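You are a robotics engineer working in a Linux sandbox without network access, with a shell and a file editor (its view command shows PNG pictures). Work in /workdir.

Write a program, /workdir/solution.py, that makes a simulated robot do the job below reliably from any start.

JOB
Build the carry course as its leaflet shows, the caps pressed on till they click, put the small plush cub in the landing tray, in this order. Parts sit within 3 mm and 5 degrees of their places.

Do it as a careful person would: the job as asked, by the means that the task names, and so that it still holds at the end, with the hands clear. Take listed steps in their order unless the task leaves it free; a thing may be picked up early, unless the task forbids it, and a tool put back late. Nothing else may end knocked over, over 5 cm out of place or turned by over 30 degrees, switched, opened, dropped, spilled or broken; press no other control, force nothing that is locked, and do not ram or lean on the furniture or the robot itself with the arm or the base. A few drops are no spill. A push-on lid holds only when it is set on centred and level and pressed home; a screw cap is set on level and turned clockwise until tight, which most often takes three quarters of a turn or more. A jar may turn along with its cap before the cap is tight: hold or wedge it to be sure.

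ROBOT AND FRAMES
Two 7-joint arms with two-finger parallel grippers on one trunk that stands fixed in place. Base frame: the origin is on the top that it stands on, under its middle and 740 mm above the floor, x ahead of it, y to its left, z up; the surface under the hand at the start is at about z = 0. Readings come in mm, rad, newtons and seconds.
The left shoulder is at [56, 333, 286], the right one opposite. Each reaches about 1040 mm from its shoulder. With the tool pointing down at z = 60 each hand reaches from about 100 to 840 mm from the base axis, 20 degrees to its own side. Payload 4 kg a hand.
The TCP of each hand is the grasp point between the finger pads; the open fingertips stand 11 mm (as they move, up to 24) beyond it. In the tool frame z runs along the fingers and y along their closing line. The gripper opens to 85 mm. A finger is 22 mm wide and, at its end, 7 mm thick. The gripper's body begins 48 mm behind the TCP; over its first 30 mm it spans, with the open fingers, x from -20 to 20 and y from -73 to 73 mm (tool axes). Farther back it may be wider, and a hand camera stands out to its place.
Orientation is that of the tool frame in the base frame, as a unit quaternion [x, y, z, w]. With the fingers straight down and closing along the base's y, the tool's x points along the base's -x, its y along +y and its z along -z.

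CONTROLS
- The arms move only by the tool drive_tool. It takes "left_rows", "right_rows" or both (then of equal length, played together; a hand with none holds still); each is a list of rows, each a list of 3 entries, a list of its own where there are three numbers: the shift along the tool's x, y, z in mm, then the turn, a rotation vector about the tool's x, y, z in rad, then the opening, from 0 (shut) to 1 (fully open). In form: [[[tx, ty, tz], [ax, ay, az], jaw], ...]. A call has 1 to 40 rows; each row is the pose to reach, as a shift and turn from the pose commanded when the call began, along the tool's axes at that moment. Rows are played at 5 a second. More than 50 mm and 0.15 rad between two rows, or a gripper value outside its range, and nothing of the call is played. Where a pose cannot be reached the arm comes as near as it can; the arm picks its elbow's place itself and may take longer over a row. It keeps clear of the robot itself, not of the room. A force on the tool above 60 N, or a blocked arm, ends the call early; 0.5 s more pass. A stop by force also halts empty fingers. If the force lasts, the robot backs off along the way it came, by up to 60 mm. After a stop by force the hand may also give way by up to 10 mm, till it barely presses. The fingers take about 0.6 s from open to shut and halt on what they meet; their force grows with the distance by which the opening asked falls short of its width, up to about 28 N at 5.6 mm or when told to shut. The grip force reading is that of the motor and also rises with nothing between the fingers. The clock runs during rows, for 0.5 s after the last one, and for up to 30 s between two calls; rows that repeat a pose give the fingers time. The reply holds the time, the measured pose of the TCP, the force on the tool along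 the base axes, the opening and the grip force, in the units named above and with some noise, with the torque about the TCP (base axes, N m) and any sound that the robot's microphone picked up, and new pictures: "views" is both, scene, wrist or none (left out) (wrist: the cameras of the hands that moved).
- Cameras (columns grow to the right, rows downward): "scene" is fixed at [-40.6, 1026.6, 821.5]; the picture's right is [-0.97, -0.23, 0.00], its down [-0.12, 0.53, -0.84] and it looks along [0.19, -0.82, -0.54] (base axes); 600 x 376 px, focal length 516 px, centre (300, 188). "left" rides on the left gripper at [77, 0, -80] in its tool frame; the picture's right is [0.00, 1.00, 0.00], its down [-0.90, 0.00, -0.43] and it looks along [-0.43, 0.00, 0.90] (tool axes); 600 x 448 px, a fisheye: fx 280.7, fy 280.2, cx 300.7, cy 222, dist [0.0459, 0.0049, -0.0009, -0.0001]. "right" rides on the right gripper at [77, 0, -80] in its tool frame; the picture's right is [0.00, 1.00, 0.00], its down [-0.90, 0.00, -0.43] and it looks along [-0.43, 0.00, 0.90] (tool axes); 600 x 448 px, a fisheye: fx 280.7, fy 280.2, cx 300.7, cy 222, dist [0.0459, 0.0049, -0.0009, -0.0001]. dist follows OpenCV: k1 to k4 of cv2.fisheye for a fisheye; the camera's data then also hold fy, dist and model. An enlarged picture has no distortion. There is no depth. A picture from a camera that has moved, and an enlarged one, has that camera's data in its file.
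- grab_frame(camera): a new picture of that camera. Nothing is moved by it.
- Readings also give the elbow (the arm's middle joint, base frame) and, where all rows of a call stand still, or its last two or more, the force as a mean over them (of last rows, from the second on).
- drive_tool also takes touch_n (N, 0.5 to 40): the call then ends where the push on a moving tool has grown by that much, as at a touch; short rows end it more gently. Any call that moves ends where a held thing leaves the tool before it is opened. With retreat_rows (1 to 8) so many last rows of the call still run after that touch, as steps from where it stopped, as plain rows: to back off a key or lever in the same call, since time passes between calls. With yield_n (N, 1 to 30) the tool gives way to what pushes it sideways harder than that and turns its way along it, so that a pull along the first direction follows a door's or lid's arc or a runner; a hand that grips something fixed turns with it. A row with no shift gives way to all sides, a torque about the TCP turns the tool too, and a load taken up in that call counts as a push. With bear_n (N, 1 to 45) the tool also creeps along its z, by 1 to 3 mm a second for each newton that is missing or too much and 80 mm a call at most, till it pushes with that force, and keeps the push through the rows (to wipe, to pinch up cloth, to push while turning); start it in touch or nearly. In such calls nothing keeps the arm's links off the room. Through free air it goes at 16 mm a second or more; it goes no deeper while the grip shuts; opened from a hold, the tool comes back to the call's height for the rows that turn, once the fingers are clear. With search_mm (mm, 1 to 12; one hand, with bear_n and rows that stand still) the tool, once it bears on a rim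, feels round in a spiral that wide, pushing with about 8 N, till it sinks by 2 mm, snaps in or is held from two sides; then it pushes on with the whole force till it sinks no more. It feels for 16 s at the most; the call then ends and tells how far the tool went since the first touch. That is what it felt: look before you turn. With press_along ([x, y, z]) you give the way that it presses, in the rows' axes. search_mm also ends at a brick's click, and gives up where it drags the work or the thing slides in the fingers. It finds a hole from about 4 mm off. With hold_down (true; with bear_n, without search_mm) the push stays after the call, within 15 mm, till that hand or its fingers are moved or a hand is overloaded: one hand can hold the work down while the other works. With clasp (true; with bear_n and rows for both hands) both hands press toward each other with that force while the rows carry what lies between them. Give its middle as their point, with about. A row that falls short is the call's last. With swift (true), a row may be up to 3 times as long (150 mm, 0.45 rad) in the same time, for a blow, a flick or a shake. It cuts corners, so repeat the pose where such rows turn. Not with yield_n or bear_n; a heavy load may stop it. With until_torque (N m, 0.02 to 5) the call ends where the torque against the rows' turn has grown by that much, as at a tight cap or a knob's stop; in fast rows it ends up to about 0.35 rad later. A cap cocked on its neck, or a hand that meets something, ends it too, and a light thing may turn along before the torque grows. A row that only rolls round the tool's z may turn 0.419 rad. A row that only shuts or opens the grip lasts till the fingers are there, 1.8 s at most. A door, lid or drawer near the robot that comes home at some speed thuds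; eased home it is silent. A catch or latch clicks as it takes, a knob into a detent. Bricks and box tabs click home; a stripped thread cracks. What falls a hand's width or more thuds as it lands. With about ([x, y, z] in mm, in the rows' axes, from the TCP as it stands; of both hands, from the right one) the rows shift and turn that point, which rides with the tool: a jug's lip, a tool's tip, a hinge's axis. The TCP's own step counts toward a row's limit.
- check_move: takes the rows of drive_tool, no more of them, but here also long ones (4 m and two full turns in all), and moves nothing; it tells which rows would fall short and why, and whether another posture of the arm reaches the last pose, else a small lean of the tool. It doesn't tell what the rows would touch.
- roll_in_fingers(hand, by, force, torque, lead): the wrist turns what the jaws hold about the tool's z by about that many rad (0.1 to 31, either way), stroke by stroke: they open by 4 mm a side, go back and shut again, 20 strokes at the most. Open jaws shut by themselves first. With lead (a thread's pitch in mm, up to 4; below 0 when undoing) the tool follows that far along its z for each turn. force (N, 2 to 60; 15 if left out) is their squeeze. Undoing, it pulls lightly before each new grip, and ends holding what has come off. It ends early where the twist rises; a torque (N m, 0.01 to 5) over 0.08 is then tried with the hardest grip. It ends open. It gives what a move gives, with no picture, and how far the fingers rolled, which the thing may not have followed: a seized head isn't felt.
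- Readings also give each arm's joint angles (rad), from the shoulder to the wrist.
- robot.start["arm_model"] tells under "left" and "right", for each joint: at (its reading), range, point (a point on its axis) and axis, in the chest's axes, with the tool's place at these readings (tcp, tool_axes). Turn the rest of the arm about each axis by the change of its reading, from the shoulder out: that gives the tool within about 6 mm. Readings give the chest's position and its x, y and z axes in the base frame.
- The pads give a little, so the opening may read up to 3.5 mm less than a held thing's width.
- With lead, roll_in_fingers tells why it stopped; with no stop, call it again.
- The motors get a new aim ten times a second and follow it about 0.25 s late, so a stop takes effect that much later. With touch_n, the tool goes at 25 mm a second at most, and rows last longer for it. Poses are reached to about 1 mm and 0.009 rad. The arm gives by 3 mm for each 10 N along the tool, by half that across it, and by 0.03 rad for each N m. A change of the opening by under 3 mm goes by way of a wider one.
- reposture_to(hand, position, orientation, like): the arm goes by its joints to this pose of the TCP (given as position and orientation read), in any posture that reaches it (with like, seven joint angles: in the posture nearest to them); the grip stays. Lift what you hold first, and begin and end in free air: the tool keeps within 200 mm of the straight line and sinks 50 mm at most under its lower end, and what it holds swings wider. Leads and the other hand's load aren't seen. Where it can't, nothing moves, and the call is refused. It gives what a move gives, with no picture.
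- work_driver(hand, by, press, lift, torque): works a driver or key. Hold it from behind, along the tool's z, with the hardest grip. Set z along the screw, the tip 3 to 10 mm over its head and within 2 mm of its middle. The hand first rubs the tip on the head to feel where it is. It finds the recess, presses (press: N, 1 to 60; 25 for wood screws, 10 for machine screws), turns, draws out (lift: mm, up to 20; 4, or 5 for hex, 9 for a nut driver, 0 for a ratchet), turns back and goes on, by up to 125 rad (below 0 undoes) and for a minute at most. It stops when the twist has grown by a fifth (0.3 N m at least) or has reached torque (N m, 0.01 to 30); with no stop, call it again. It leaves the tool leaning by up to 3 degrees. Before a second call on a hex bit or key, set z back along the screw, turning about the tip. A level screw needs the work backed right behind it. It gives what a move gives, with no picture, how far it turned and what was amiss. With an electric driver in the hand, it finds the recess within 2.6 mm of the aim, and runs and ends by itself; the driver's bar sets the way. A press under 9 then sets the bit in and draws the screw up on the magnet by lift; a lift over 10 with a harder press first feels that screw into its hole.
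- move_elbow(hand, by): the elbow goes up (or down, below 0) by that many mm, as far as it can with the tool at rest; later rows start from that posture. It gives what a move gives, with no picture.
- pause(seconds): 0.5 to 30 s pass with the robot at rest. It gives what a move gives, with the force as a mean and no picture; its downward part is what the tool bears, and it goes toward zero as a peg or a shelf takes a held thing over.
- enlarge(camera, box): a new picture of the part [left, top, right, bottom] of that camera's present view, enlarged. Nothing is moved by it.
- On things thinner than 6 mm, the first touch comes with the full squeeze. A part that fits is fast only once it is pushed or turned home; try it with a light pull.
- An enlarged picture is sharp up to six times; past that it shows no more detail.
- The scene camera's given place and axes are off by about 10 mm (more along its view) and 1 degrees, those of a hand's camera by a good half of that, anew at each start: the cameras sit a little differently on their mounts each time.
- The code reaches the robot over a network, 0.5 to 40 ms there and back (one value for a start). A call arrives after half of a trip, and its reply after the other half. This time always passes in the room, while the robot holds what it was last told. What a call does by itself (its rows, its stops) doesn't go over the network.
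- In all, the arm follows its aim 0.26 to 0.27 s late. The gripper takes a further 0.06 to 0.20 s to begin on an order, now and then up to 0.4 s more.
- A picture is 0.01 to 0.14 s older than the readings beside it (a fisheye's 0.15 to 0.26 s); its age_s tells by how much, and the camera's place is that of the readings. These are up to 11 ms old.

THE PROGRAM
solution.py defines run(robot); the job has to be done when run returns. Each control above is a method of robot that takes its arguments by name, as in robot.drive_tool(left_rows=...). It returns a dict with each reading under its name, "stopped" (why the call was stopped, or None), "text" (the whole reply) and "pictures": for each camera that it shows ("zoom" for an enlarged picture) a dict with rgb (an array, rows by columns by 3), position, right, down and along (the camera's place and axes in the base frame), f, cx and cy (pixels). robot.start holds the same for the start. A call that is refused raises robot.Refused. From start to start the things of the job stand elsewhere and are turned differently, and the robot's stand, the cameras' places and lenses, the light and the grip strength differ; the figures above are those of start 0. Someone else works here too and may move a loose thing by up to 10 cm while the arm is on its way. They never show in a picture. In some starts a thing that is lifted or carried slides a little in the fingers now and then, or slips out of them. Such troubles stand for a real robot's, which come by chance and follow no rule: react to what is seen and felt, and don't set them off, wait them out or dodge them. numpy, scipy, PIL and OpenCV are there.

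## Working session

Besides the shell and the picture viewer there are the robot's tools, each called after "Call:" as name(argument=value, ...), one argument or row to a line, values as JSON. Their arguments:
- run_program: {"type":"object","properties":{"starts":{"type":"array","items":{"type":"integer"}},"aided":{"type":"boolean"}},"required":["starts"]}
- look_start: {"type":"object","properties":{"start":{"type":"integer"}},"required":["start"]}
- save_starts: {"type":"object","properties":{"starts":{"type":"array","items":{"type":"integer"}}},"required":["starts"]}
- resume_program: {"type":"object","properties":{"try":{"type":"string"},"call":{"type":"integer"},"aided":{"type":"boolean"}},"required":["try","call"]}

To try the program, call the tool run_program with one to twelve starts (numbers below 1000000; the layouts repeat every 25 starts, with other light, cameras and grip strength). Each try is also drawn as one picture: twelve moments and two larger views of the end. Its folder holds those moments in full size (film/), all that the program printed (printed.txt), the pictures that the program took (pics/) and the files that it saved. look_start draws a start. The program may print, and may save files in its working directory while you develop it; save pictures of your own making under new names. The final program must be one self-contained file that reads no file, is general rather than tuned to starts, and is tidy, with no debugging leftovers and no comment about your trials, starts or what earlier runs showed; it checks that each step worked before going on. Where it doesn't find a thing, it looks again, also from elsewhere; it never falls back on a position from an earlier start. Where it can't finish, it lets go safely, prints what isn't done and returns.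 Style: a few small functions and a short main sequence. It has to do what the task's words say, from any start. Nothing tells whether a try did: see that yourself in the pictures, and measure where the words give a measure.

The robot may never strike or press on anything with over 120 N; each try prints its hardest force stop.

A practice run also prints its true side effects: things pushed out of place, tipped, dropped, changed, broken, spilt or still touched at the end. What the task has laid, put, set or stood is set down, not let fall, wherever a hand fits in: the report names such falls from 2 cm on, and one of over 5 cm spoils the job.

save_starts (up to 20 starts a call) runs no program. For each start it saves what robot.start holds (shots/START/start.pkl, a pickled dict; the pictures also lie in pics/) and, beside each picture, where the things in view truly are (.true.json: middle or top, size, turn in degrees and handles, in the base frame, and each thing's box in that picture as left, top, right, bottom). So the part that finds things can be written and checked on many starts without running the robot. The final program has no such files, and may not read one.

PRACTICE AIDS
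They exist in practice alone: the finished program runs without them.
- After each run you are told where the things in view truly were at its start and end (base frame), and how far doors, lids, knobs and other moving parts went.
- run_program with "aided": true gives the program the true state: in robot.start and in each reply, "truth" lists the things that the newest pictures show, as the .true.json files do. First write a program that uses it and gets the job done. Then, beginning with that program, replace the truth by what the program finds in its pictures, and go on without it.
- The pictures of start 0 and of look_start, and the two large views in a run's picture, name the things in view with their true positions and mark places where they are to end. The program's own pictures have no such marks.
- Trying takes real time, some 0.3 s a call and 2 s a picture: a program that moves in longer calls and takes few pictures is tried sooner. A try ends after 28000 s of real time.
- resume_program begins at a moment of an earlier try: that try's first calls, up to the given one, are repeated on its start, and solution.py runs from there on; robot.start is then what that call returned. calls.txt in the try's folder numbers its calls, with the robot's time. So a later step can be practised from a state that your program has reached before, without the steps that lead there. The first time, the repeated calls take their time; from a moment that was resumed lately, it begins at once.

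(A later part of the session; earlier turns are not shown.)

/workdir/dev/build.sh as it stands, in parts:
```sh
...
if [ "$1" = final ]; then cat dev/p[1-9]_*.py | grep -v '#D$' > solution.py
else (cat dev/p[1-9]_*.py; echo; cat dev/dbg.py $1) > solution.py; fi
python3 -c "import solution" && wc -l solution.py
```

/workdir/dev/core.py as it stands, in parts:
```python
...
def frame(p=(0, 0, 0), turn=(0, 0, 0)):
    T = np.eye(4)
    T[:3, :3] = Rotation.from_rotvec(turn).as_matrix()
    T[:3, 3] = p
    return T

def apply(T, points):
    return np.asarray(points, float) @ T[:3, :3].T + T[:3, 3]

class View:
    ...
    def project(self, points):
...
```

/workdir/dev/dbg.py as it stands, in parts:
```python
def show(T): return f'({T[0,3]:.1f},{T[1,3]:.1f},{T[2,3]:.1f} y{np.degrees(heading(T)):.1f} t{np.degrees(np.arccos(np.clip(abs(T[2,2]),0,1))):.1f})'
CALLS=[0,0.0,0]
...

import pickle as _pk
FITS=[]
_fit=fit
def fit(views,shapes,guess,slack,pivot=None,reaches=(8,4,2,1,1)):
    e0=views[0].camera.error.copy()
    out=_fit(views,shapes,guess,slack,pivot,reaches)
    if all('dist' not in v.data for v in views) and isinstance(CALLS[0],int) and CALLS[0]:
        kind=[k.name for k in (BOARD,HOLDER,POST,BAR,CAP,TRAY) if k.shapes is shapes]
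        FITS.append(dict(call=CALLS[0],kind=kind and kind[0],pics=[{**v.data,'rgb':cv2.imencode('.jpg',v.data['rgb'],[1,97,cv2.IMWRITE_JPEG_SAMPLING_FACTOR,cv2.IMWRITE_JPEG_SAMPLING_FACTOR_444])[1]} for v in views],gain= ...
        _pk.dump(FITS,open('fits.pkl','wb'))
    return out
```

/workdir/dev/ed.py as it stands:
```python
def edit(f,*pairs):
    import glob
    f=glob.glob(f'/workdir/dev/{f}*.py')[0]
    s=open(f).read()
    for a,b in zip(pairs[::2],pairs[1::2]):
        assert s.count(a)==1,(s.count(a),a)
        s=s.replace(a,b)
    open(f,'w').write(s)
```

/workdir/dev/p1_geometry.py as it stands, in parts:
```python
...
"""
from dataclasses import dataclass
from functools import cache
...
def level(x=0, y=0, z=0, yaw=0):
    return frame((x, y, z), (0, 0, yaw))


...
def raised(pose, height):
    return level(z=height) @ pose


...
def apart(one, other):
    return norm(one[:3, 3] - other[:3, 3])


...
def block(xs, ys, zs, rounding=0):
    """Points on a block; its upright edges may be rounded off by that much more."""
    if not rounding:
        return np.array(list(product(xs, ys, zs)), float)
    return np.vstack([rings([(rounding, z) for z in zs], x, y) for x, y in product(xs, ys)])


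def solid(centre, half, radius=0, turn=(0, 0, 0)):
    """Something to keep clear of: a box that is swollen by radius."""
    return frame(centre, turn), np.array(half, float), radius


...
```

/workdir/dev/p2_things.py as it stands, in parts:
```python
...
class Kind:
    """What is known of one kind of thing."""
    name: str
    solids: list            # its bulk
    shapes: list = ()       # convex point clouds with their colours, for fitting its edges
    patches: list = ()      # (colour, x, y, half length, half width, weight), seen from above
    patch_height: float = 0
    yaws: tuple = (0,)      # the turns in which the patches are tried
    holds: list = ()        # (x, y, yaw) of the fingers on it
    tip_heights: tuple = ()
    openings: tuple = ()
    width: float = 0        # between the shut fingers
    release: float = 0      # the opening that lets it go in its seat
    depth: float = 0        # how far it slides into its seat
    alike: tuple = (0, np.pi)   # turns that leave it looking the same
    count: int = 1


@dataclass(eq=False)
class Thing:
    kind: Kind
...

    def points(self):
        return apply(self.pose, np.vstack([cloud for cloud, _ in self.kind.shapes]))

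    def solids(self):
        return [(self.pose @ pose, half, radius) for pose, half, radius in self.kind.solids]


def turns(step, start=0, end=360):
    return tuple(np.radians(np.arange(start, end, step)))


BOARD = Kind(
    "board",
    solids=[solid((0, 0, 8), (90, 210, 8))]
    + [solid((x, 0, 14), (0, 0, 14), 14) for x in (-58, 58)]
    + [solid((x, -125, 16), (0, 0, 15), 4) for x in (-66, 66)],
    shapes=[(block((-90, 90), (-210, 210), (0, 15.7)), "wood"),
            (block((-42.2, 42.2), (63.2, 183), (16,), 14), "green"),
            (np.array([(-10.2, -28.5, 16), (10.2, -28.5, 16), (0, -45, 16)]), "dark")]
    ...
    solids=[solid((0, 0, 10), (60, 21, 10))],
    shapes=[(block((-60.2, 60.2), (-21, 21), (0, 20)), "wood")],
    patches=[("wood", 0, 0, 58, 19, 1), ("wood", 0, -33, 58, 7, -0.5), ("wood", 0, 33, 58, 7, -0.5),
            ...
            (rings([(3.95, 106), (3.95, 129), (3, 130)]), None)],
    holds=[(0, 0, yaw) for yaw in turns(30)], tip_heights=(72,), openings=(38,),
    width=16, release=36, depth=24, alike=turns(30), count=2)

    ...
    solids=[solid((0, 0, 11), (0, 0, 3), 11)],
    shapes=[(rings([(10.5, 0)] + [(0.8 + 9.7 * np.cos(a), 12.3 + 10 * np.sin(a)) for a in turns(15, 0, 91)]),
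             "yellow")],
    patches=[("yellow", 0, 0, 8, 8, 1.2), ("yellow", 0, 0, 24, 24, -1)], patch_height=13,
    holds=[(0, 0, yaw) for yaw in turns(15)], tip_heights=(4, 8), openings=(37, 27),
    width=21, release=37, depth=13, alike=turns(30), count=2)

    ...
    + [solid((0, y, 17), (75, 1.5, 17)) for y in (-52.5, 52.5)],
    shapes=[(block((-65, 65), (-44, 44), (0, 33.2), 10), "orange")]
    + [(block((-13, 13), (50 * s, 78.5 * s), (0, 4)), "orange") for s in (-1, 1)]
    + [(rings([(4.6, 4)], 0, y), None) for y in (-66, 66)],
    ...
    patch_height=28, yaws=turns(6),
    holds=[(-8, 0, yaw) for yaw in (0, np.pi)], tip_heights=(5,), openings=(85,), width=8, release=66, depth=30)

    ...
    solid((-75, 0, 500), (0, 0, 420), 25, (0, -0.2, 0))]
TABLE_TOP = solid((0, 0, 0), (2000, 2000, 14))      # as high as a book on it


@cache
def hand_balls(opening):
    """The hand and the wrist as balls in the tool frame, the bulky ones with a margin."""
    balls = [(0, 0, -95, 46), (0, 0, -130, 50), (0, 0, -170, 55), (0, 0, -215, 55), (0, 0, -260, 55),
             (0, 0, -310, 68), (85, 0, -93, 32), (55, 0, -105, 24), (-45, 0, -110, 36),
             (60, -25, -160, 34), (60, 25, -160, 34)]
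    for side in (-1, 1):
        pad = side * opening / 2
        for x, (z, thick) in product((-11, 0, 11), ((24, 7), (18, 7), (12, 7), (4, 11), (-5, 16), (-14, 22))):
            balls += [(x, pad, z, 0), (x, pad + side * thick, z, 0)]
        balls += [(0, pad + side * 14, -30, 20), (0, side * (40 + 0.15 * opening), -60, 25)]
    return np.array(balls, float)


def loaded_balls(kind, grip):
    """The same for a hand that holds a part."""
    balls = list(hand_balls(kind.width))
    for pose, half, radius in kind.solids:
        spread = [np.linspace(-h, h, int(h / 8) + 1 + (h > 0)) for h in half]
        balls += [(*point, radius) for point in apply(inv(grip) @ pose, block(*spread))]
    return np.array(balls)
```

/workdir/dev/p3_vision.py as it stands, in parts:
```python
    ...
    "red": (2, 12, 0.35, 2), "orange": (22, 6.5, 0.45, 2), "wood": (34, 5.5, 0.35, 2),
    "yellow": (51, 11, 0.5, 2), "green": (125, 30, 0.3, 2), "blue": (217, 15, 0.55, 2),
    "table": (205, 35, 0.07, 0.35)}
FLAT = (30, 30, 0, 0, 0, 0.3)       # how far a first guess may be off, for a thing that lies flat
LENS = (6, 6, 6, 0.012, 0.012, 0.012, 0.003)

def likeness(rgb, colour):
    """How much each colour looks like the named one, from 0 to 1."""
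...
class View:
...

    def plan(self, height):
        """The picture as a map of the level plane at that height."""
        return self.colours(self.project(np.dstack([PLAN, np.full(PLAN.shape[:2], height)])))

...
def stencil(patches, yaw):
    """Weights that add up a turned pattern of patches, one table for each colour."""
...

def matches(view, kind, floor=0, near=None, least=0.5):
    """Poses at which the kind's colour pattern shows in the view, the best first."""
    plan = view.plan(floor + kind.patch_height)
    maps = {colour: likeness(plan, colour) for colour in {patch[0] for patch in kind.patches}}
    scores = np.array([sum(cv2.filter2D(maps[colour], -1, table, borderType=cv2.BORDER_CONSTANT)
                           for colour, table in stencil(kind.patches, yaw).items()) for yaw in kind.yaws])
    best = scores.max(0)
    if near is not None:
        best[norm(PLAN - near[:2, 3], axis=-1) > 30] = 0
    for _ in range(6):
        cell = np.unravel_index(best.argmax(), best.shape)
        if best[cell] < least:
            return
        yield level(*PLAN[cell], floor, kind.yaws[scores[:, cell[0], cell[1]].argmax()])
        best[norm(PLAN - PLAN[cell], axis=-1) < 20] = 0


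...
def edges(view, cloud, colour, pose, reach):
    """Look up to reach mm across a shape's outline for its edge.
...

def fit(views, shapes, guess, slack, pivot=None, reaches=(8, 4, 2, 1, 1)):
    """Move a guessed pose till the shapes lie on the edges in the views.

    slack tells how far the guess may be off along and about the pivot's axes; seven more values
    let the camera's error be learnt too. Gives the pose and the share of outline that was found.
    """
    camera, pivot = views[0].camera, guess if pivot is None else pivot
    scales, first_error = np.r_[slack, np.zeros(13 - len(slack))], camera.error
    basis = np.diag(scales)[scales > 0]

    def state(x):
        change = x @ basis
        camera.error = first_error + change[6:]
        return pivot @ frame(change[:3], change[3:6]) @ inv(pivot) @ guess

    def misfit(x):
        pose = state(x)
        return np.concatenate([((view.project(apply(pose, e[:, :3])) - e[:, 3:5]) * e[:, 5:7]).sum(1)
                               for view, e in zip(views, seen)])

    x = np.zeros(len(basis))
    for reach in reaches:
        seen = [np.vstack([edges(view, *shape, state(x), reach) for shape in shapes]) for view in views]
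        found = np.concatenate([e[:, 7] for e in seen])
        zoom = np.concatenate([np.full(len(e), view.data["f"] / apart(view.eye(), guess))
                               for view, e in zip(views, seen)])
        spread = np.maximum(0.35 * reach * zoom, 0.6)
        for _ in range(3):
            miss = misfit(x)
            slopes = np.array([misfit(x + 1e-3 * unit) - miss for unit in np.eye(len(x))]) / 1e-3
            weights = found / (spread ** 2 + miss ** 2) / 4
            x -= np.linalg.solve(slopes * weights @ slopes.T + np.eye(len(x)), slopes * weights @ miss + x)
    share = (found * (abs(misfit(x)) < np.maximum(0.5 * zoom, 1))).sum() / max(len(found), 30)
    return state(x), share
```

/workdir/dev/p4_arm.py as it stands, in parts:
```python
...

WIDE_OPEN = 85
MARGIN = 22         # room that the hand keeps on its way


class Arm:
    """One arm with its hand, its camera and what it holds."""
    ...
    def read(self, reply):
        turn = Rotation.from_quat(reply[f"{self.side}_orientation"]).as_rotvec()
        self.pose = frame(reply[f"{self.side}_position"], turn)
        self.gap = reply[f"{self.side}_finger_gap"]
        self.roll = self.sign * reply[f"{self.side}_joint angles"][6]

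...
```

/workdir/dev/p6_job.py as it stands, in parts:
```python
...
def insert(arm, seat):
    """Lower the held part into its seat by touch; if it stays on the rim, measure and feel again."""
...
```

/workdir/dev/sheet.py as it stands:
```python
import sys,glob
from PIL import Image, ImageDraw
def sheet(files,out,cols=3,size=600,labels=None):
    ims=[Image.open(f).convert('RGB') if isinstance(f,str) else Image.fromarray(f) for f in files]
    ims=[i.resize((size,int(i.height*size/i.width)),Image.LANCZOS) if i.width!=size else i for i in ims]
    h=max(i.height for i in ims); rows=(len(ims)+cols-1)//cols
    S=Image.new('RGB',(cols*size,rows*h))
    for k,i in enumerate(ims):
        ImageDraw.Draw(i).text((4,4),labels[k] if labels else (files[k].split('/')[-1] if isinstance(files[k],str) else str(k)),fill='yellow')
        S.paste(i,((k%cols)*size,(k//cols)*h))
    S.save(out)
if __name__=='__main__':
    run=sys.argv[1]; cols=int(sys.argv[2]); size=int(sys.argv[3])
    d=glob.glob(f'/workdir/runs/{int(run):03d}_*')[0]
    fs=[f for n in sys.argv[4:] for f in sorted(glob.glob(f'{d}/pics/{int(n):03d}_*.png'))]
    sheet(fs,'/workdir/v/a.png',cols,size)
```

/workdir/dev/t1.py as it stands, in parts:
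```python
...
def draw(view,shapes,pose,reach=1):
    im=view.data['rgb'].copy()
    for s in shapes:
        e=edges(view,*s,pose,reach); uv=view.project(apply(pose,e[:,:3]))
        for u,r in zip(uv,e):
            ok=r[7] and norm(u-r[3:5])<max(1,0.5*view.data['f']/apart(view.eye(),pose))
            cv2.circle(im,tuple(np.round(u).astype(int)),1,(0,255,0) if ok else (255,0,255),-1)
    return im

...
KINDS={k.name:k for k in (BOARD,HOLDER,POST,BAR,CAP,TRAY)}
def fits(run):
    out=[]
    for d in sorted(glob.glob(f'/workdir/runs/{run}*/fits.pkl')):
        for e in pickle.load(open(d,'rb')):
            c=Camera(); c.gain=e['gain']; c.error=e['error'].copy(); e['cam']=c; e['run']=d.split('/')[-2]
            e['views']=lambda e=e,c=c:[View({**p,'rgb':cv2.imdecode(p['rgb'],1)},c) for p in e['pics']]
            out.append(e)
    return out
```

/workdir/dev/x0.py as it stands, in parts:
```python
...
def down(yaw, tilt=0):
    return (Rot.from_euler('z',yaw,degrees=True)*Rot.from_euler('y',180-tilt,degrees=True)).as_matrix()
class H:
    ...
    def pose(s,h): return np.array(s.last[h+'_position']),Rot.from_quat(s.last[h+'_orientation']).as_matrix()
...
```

View /workdir/v/a.png

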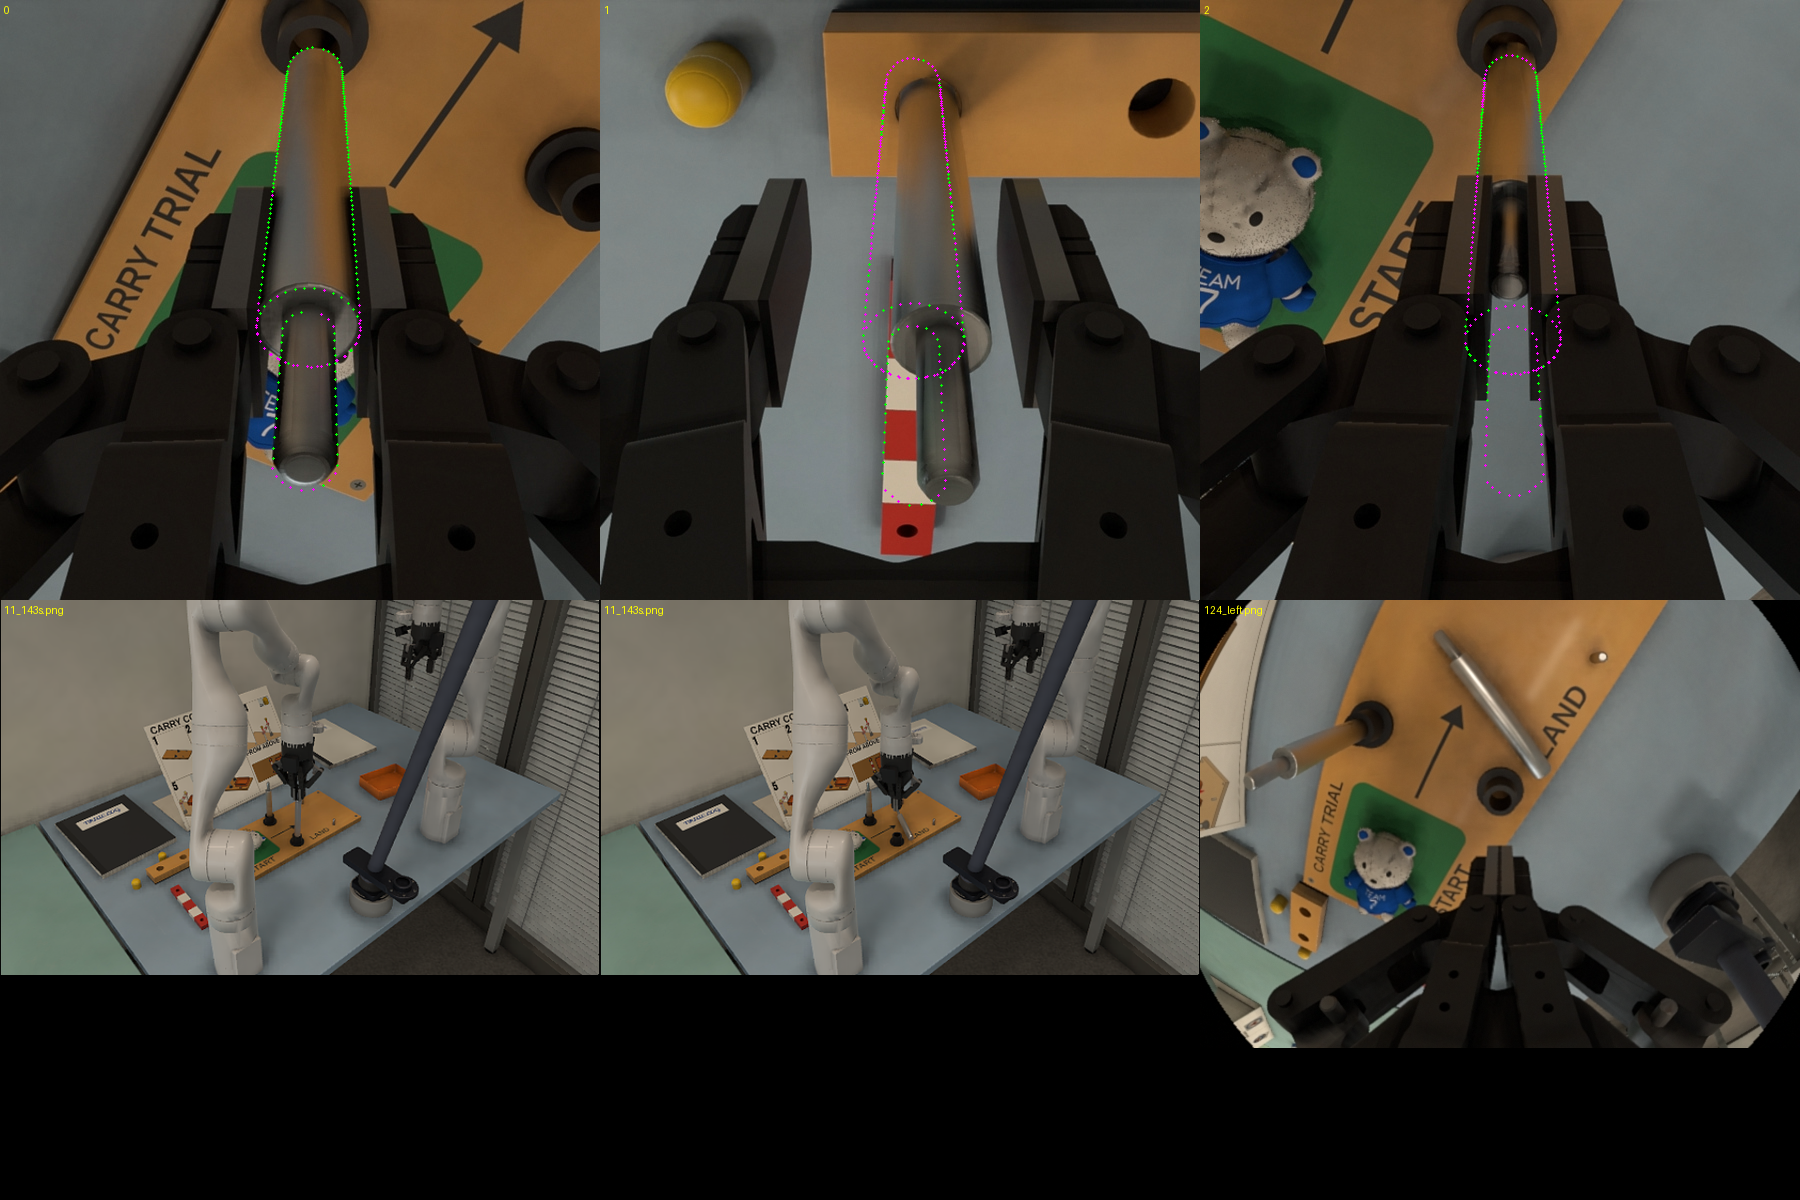

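```bash
cd /workdir; cp -r dev /tmp/dev_v1; python3 - <<'E'
import sys; sys.path.insert(0,'dev')
from ed import edit
edit('p1_','from dataclasses import dataclass','from contextlib import suppress\nfrom dataclasses import dataclass')
edit('p2_',
'''    yaws: tuple = (0,)      # the turns in which the patches are tried
''','''    yaws: tuple = (0,)      # the turns in which the patches are tried
    rests: tuple = (level(),)   # how it may lie where the patches show
''',
'''    width: float = 0        # between the shut fingers
''','''    shut: float = 0         # the opening that is asked for to hold it
    width: float = 0        # between the fingers that hold it
''',
'''    count: int = 1
''','''    count: int = 1

    def points(self, pose):
        return apply(pose, np.vstack([cloud for cloud, _ in self.shapes]))
''',
'''    def points(self):
        return apply(self.pose, np.vstack([cloud for cloud, _ in self.kind.shapes]))

    def solids(self):
        return [(self.pose''','''    def solids(self):
        return [(self.pose''',
'''def turns(step, start=0, end=360):
    return tuple(np.radians(np.arange(start, end, step)))
''','''def turns(step, start=0, end=360):
    return tuple(np.radians(np.arange(start, end, step)))


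def lying(middle, radius, yaw):
    """A turned part on its side, its own x pointing down."""
    return level(yaw=yaw) @ frame((-middle, 0, radius), (0, np.pi / 2, 0))


ROUND = turns(30)
''',
'''    shapes=[(block((-90, 90), (-210, 210), (0, 15.7)), "wood"),''','''    shapes=[(block((-90, 90), (-210, 210), (16,)), None),''',
'''    shapes=[(block((-60.2, 60.2), (-21, 21), (0, 20)), "wood")],''','''    shapes=[(block((-60, 60), (-21, 21), (20,)), None)],''',
'''    holds=[(0, 0, yaw) for yaw in turns(30)], tip_heights=(72,), openings=(38,),
    width=16, release=36, depth=24, alike=turns(30), count=2)''',
'''    patches=[("streak", 0, 0, 50, 8, 2), ("streak", 0, -19, 50, 5, -0.4), ("streak", 0, 19, 50, 5, -0.4),
             ("streak", -95, 0, 12, 8, -0.5), ("streak", 95, 0, 12, 8, -0.5)],
    patch_height=10, yaws=turns(4, 0, 180),
    rests=[lying(middle, 8, yaw) for middle in (48, 60) for yaw in (0, np.pi)],
    holds=[(0, 0, yaw) for yaw in ROUND] + [(-8.5, 0, yaw) for yaw in (0, np.pi)],
    tip_heights=(72, 52), openings=(38, 26), width=16, release=36, depth=24, alike=ROUND, count=2)''',
'''[(0.8 + 9.7 * np.cos(a), 12.3 + 10 * np.sin(a)) for a in turns(15, 0, 91)]),
             "yellow")],''','''[(4 + 6.5 * np.cos(a), 14.5 + 7.5 * np.sin(a)) for a in turns(15, 0, 91)]),
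             "yellow")],''',
'''    holds=[(0, 0, yaw) for yaw in turns(15)], tip_heights=(4, 8), openings=(37, 27),
    width=21, release=37, depth=13, alike=turns(30), count=2)''',
'''    rests=[level(), frame((0, 0, 22), (np.pi, 0, 0))] + [lying(11, 10.5, yaw) for yaw in turns(45)],
    holds=[(0, 0, yaw) for yaw in turns(15)] + [(-6, 0, yaw) for yaw in (0, np.pi)],
    tip_heights=(4, 8), openings=(37, 27), width=21, release=37, depth=13, alike=ROUND, count=2)''',
'''    shapes=[(block((-65, 65), (-44, 44), (0, 33.2), 10), "orange")]
    + [(block((-13, 13), (50 * s, 78.5 * s), (0, 4)), "orange") for s in (-1, 1)]''',
'''    shapes=[(np.vstack([block((-65.3, 65.3), (-43.6, 43.6), heights, rounding)
                        for heights, rounding in (((0,), 6), ((4, 33.8), 10))]), "orange")]
    + [(block((-13, 13), (54 * s, 78.5 * s), (4,)), "orange") for s in (-1, 1)]''',
'''    holds=[(-8, 0, yaw) for yaw in (0, np.pi)], tip_heights=(5,), openings=(85,), width=8, release=66, depth=30)''',
'''    holds=[(-12, 0, yaw) for yaw in (0, np.pi)], tip_heights=(5, 12), openings=(85, 68),
    shut=22, width=22, release=64, depth=30)''',
'''TABLE_TOP = solid((0, 0, 0), (2000, 2000, 14))      # as high as a book on it
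''','''TABLE = solid((0, 0, -50), (2000, 2000, 50))
BOOKS = solid((0, 0, -36), (2000, 2000, 50))        # the height of what else may lie on it
''',
'''def loaded_balls(kind, grip):''','''def hand_shapes(gap):
    """The parts of the hand that its camera sees, as convex clouds in the tool frame."""
    tip = 24 - 13 * (gap / WIDE_OPEN) ** 3
    shapes = [block((-20, 20), (-73, 73), (-50, -78))]
    for side in (-1, 1):
        pad = side * (gap / 2 - 0.4)
        shapes += [block((-11, 11), (pad, pad + 8 * side), (tip, tip - 38)),
                   np.vstack([block((-11, 11), (pad + 2 * side, pad + 18 * side), (tip - 24, tip - 38)),
                              block((-18, 18), (12 * side, 62 * side), (-56,))])]
    return shapes


def loaded_balls(kind, grip):''',
'''@cache
def hand_balls''','''WIDE_OPEN = 85


@cache
def hand_balls''')
edit('p3_',
'"yellow": (51, 11, 0.5, 2)','"yellow": (51, 11, 0.28, 2)',
'''FLAT = (30, 30, 0, 0, 0, 0.3)       # how far a first guess may be off, for a thing that lies flat
''','''# How far a guess may be off, along and about three axes.
FLAT = (30, 30, 0, 0, 0, 0.3)
LOOSE = (30, 30, 10, 0.2, 0.2, 0.3)
''',
'''    def plan(self, height):''','''    def blank(self, cloud):
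        """Leave out what a convex thing covers."""
        cv2.fillConvexPoly(self.rgb, cv2.convexHull(self.project(cloud).astype(np.int32)), (np.nan,) * 3)

    def plan(self, height):''',
'''def matches(view, kind, floor=0, near=None, least=0.5):
    """Poses at which the kind's colour pattern shows in the view, the best first."""
    plan = view.plan(floor + kind.patch_height)
    maps = {colour: likeness(plan, colour) for colour in {patch[0] for patch in kind.patches}}
    scores = np.array([sum(cv2.filter2D(maps[colour], -1, table, borderType=cv2.BORDER_CONSTANT)
                           for colour, table in stencil(kind.patches, yaw).items()) for yaw in kind.yaws])
''','''def streaks(plan, yaw):
    """How clearly a map shows lines that run in that direction, from 0 to 1."""
    dx, dy = np.nan_to_num(np.gradient(plan, axis=(0, 1)))
    along, across = (norm(dx * np.cos(way) + dy * np.sin(way), axis=2) for way in (yaw, yaw + np.pi / 2))
    return np.maximum(across - 2 * along, 0) / (across + 5)


def matches(view, kind, floor=0, near=None, least=0.5):
    """Level poses at which the kind's pattern shows in the view, the best first."""
    plan = view.plan(floor + kind.patch_height)
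    maps = {colour: likeness(plan, colour) for colour in {patch[0] for patch in kind.patches} - {"streak"}}
    scores = np.array([sum(cv2.filter2D(maps[colour] if maps else streaks(plan, yaw), -1, table,
                                        borderType=cv2.BORDER_CONSTANT)
                           for colour, table in stencil(kind.patches, yaw).items()) for yaw in kind.yaws])
''',
'''def fit(views, shapes, guess, slack, pivot=None, reaches=(8, 4, 2, 1, 1)):
    """Move a guessed pose till the shapes lie on the edges in the views.

    slack tells how far the guess may be off along and about the pivot's axes; seven more values
    let the camera's error be learnt too. Gives the pose and the share of outline that was found.
    """
    camera, pivot = views[0].camera, guess if pivot is None else pivot
''','''def fit(views, kind, guess, slack, pivot=None, reach=8):
    """Move a guessed pose till the kind's shapes lie on the edges in the views.

    slack tells how far the guess may be off along and about the pivot's axes; seven more values
    let the camera's error be learnt too. Gives the pose and the share of outline that was found.
    """
    camera, pivot = views[0].camera, level(*kind.points(guess).mean(0)) if pivot is None else pivot
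''',
'''    for reach in reaches:
        seen = [np.vstack([edges(view, *shape, state(x), reach) for shape in shapes]) for view in views]''',
'''    for reach in np.geomspace(reach, 0.8, 5):
        seen = [np.vstack([edges(view, *shape, state(x), reach) for shape in kind.shapes]) for view in views]''',
'''    return state(x), share


# ---------------------------------------------------------------------------- moving

WIDE_OPEN = 85
''','''    pose = state(x)
    if kind.alike is ROUND:     # its turn about its own axis does not show
        pose[:3, :3] = Rotation.align_vectors([pose[:3, 2]], [guess[:3, 2]])[0].as_matrix() @ guess[:3, :3]
    return pose, share


def best_fit(views, kind, guesses, slack, pivot=None, reach=4):
    """The best of several fits: pose, share and the guess it came from. The first guess is favoured."""
    fits = [(*fit(views, kind, guess, slack, pivot, reach), guess) for guess in guesses]
    return max(fits, key=lambda found: found[1] + 0.04 * (found is fits[0]))


# ---------------------------------------------------------------------------- moving

''')
E
grep -n "WIDE_OPEN = \|MARGIN = \|---- moving" dev/p*.py
```

```text
dev/p2_things.py:154:WIDE_OPEN = 85
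dev/p4_arm.py:1:# ---------------------------------------------------------------------------- moving
dev/p4_arm.py:3:WIDE_OPEN = 85
dev/p4_arm.py:4:MARGIN = 22         # room that the hand keeps on its wayTraceback (most recent call last):
  File "<stdin>", line 87, in <module>
  File "/workdir/dev/ed.py", line 6, in edit
    assert s.count(a)==1,(s.count(a),a)
           ^^^^^^^^^^^^^
AssertionError: (0, '    return state(x), share\n\n\n# ---------------------------------------------------------------------------- moving\n\nWIDE_OPEN = 85\n')
```

```bash
cd /workdir; python3 - <<'E'
import sys; sys.path.insert(0,'dev')
from ed import edit
edit('p3_',
'"yellow": (51, 11, 0.5, 2)','"yellow": (51, 11, 0.28, 2)',
'''FLAT = (30, 30, 0, 0, 0, 0.3)       # how far a first guess may be off, for a thing that lies flat
''','''# How far a guess may be off, along and about three axes.
FLAT = (30, 30, 0, 0, 0, 0.3)
LOOSE = (30, 30, 10, 0.2, 0.2, 0.3)
''',
'''    def plan(self, height):''','''    def blank(self, cloud):
        """Leave out what a convex thing covers."""
        cv2.fillConvexPoly(self.rgb, cv2.convexHull(self.project(cloud).astype(np.int32)), (np.nan,) * 3)

    def plan(self, height):''',
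'''def matches(view, kind, floor=0, near=None, least=0.5):
    """Poses at which the kind's colour pattern shows in the view, the best first."""
    plan = view.plan(floor + kind.patch_height)
    maps = {colour: likeness(plan, colour) for colour in {patch[0] for patch in kind.patches}}
    scores = np.array([sum(cv2.filter2D(maps[colour], -1, table, borderType=cv2.BORDER_CONSTANT)
                           for colour, table in stencil(kind.patches, yaw).items()) for yaw in kind.yaws])
''','''def streaks(plan, yaw):
    """How clearly a map shows lines that run in that direction, from 0 to 1."""
    dx, dy = np.nan_to_num(np.gradient(plan, axis=(0, 1)))
    along, across = (norm(dx * np.cos(way) + dy * np.sin(way), axis=2) for way in (yaw, yaw + np.pi / 2))
    return np.maximum(across - 2 * along, 0) / (across + 5)


def matches(view, kind, floor=0, near=None, least=0.5):
    """Level poses at which the kind's pattern shows in the view, the best first."""
    plan = view.plan(floor + kind.patch_height)
    maps = {colour: likeness(plan, colour) for colour in {patch[0] for patch in kind.patches} - {"streak"}}
    scores = np.array([sum(cv2.filter2D(maps[colour] if maps else streaks(plan, yaw), -1, table,
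                                        borderType=cv2.BORDER_CONSTANT)
                           for colour, table in stencil(kind.patches, yaw).items()) for yaw in kind.yaws])
''',
'''def fit(views, shapes, guess, slack, pivot=None, reaches=(8, 4, 2, 1, 1)):
    """Move a guessed pose till the shapes lie on the edges in the views.

    slack tells how far the guess may be off along and about the pivot's axes; seven more values
    let the camera's error be learnt too. Gives the pose and the share of outline that was found.
    """
    camera, pivot = views[0].camera, guess if pivot is None else pivot
''','''def fit(views, kind, guess, slack, pivot=None, reach=8):
    """Move a guessed pose till the kind's shapes lie on the edges in the views.

    slack tells how far the guess may be off along and about the pivot's axes; seven more values
    let the camera's error be learnt too. Gives the pose and the share of outline that was found.
    """
    camera, pivot = views[0].camera, level(*kind.points(guess).mean(0)) if pivot is None else pivot
''',
'''    for reach in reaches:
        seen = [np.vstack([edges(view, *shape, state(x), reach) for shape in shapes]) for view in views]''',
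'''    for reach in np.geomspace(reach, 0.8, 5):
        seen = [np.vstack([edges(view, *shape, state(x), reach) for shape in kind.shapes]) for view in views]''',
'''    return state(x), share
''','''    pose = state(x)
    if kind.alike is ROUND:     # its turn about its own axis does not show
        pose[:3, :3] = Rotation.align_vectors([pose[:3, 2]], [guess[:3, 2]])[0].as_matrix() @ guess[:3, :3]
    return pose, share


def best_fit(views, kind, guesses, slack, pivot=None, reach=8):
    """The best of several fits: pose, share and the guess it came from. The first guess is favoured."""
    fits = [(*fit(views, kind, guess, slack, pivot, reach), guess) for guess in guesses]
    return max(fits, key=lambda found: found[1] + 0.04 * (found is fits[0]))
''')
edit('p4_','WIDE_OPEN = 85\n','')
s=open('dev/dbg.py').read()
s=s[:s.index('import pickle as _pk')]+'''import pickle as _pk
FITS=[];_PICS={}
_fit=fit; _best=best_fit
def _log(views,kind,**k):
    if all('dist' not in v.data for v in views) and CALLS[0]:
        for v in views:
            if not hasattr(v,'_p'): v._p={**v.data,'rgb':cv2.imencode('.jpg',v.data['rgb'],[1,95,cv2.IMWRITE_JPEG_SAMPLING_FACTOR,cv2.IMWRITE_JPEG_SAMPLING_FACTOR_444])[1],'blank':getattr(v,'_b',[])}
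        FITS.append(dict(call=CALLS[0],kind=kind.name,pics=[v._p for v in views],gain=views[0].camera.gain,error=views[0].camera.error.copy(),**k))
        _pk.dump(FITS,open('fits.pkl','wb'))
def best_fit(views,kind,guesses,slack,pivot=None,reach=8):
    out=_best(views,kind,guesses,slack,pivot,reach)
    _log(views,kind,guesses=guesses,guess=out[2],slack=slack,pivot=pivot,reach=reach,out=out)
    return out
_blank=View.blank
def _bl(s,c): s._b=getattr(s,'_b',[])+[c]; _blank(s,c)
View.blank=_bl
'''
open('dev/dbg.py','w').write(s)
edit('t1',"            e['views']=lambda e=e,c=c:[View({**p,'rgb':cv2.imdecode(p['rgb'],1)},c) for p in e['pics']]",
"            e['views']=lambda e=e,c=c:[mk(p,c) for p in e['pics']]",
"def fits(run):","def mk(p,c):\n    v=View({**p,'rgb':cv2.imdecode(p['rgb'],1)},c)\n    for b in p.get('blank',[]): v.blank(b)\n    return v\ndef fits(run):",
"    im=view.data['rgb'].copy()\n","    im=view.data['rgb'].copy(); m=np.isnan(view.rgb[...,0]); im[m]=im[m]//2+np.uint8([0,0,60])\n")
E
cat > /tmp/b.py <<'E'
exec(open('dev/t1.py').read())
G=[e for e in fits('009') if e['kind']=='post']
mount=frame((77,0,-80),Rotation.from_matrix(np.array([[0,1,0],[-0.9,0,-0.4346],[-0.4346,0,0.9]]).T).as_rotvec())
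ims=[];L=[]
for e in G:
    v=e['views']()[0]
    if e['slack'][0]==30:
        ref=best_fit([v],POST,[level(x,y)@e['guess'] for x in(0,-3,3) for y in (0,-4,4)],FLAT,None,3)
        out=[]
        for reach in (3,5,8):
            out.append([sum(apart(fit([v],POST,level(r*np.cos(a),r*np.sin(a))@ref[0],FLAT,None,reach)[0],ref[0])<0.7 for a in turns(60)) for r in (2,4,6)])
        print(e['run'],e['call'],show(ref[0]),round(ref[1],2),np.array(out).tolist())
    elif e['slack'][0]==5:
        tool=e['pivot']@level(z=-14)
        gap=8 if (e['run'][-1]=='4' and e['call']==100) else 16
        for c in hand_shapes(gap): v.blank(apply(tool,c))
        t=time.time()
        r=best_fit([v],POST,[raised(e['guess'],-d) for d in range(0,44,4)],(2,0.3,5,0.02,0.1,0.01),e['pivot'],3)
        print('   held',e['run'],e['call'],show(e['guess']),show(r[0]),round(r[1],2),round(time.time()-t,1))
        ims.append(draw(v,POST.shapes,r[0])); L.append(f"{e['run']} {e['call']}")
sheet(ims[:1]+ims[3:10],'v/a.png',4,450,L[:1]+L[3:10])
E
python3 /tmp/b.py
```

```text
009_start0 59 (400.0,257.9,4.0 y89.6 t0.0) 0.88 [[6, 0, 0], [6, 6, 0], [6, 6, 4]]
009_start0 63 (400.0,258.0,4.0 y89.6 t0.0) 0.82 [[6, 0, 0], [6, 4, 0], [6, 6, 4]]
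   held 009_start0 69 (375.9,0.5,63.1 y119.6 t0.3) (375.1,0.5,62.4 y119.6 t0.6) 0.88 0.3
   held 009_start0 77 (378.3,-0.9,52.1 y119.8 t0.1) (378.5,-0.6,52.8 y119.7 t0.8) 0.89 0.2
   held 009_start0 85 (379.2,0.1,51.1 y119.8 t0.2) (379.6,-0.4,52.6 y119.8 t0.9) 0.89 0.3
009_start0 105 (400.2,321.9,4.0 y89.6 t0.0) 0.8 [[6, 0, 0], [6, 6, 0], [6, 6, 6]]
009_start0 110 (400.2,321.9,4.0 y89.6 t0.0) 0.79 [[6, 0, 0], [6, 5, 0], [6, 6, 3]]
   held 009_start0 116 (262.0,1.4,65.4 y59.7 t0.0) (262.7,-1.5,65.1 y59.7 t1.3) 0.87 0.2
009_start2 60 (399.7,258.1,4.0 y89.9 t0.0) 0.84 [[6, 0, 0], [6, 5, 0], [6, 6, 2]]
009_start2 65 (399.7,258.0,4.0 y89.9 t0.0) 0.82 [[6, 0, 0], [6, 4, 0], [6, 6, 2]]
   held 009_start2 71 (376.9,-2.3,66.8 y119.8 t0.2) (376.3,-1.4,66.8 y119.8 t0.4) 0.89 0.2
009_start2 89 (399.6,322.3,4.0 y89.9 t0.0) 0.82 [[6, 0, 0], [6, 6, 0], [6, 6, 6]]
009_start2 94 (399.8,322.2,4.0 y89.9 t0.0) 0.83 [[6, 0, 0], [6, 5, 0], [6, 6, 1]]
   held 009_start2 100 (262.0,0.8,64.5 y59.9 t0.2) (261.4,2.0,64.5 y59.9 t0.2) 0.87 0.2
   held 009_start2 107 (261.3,-0.2,51.5 y59.9 t0.3) (261.4,0.3,52.2 y59.9 t1.1) 0.84 0.2
009_start4 59 (399.8,258.1,4.0 y90.0 t0.0) 0.85 [[6, 0, 0], [6, 6, 0], [6, 6, 3]]
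009_start4 64 (399.7,258.3,4.0 y90.0 t0.0) 0.83 [[6, 0, 0], [6, 4, 0], [6, 6, 2]]
   held 009_start4 70 (377.7,0.9,64.5 y119.6 t0.1) (378.9,-1.9,64.1 y119.6 t0.3) 0.9 0.2
009_start4 87 (400.2,321.9,4.0 y90.0 t0.0) 0.89 [[6, 1, 0], [6, 5, 0], [6, 6, 4]]
009_start4 94 (400.2,321.9,4.0 y90.0 t0.0) 0.86 [[6, 0, 0], [6, 6, 0], [6, 6, 3]]
   held 009_start4 100 (263.2,-3.7,75.2 y29.6 t0.7) (260.2,-0.8,40.3 y29.6 t0.5) 0.82 0.2
009_start6 59 (400.7,257.7,4.0 y89.8 t0.0) 0.83 [[6, 0, 0], [6, 6, 0], [6, 6, 3]]
009_start6 64 (400.5,257.9,4.0 y89.8 t0.0) 0.78 [[6, 0, 0], [6, 4, 0], [6, 6, 2]]
009_start6 77 (400.6,257.8,4.0 y89.8 t0.0) 0.85 [[6, 0, 0], [6, 6, 0], [6, 6, 3]]
009_start6 82 (400.6,257.9,4.0 y89.8 t0.0) 0.84 [[6, 0, 0], [6, 4, 0], [6, 6, 2]]
   held 009_start6 88 (380.0,-2.3,64.4 y119.7 t0.1) (380.2,-2.0,64.0 y119.7 t0.2) 0.89 0.2
   held 009_start6 94 (379.3,0.7,52.1 y119.8 t0.3) (379.2,0.8,53.0 y119.8 t0.9) 0.88 0.2
009_start6 114 (400.6,321.7,4.0 y89.8 t0.0) 0.84 [[6, 0, 0], [6, 6, 0], [6, 6, 5]]
009_start6 118 (400.7,321.6,4.0 y89.8 t0.0) 0.82 [[6, 1, 0], [6, 5, 0], [6, 6, 4]]
   held 009_start6 124 (263.7,-0.3,66.2 y59.9 t0.4) (263.7,-1.7,65.5 y59.9 t0.7) 0.85 0.2
```

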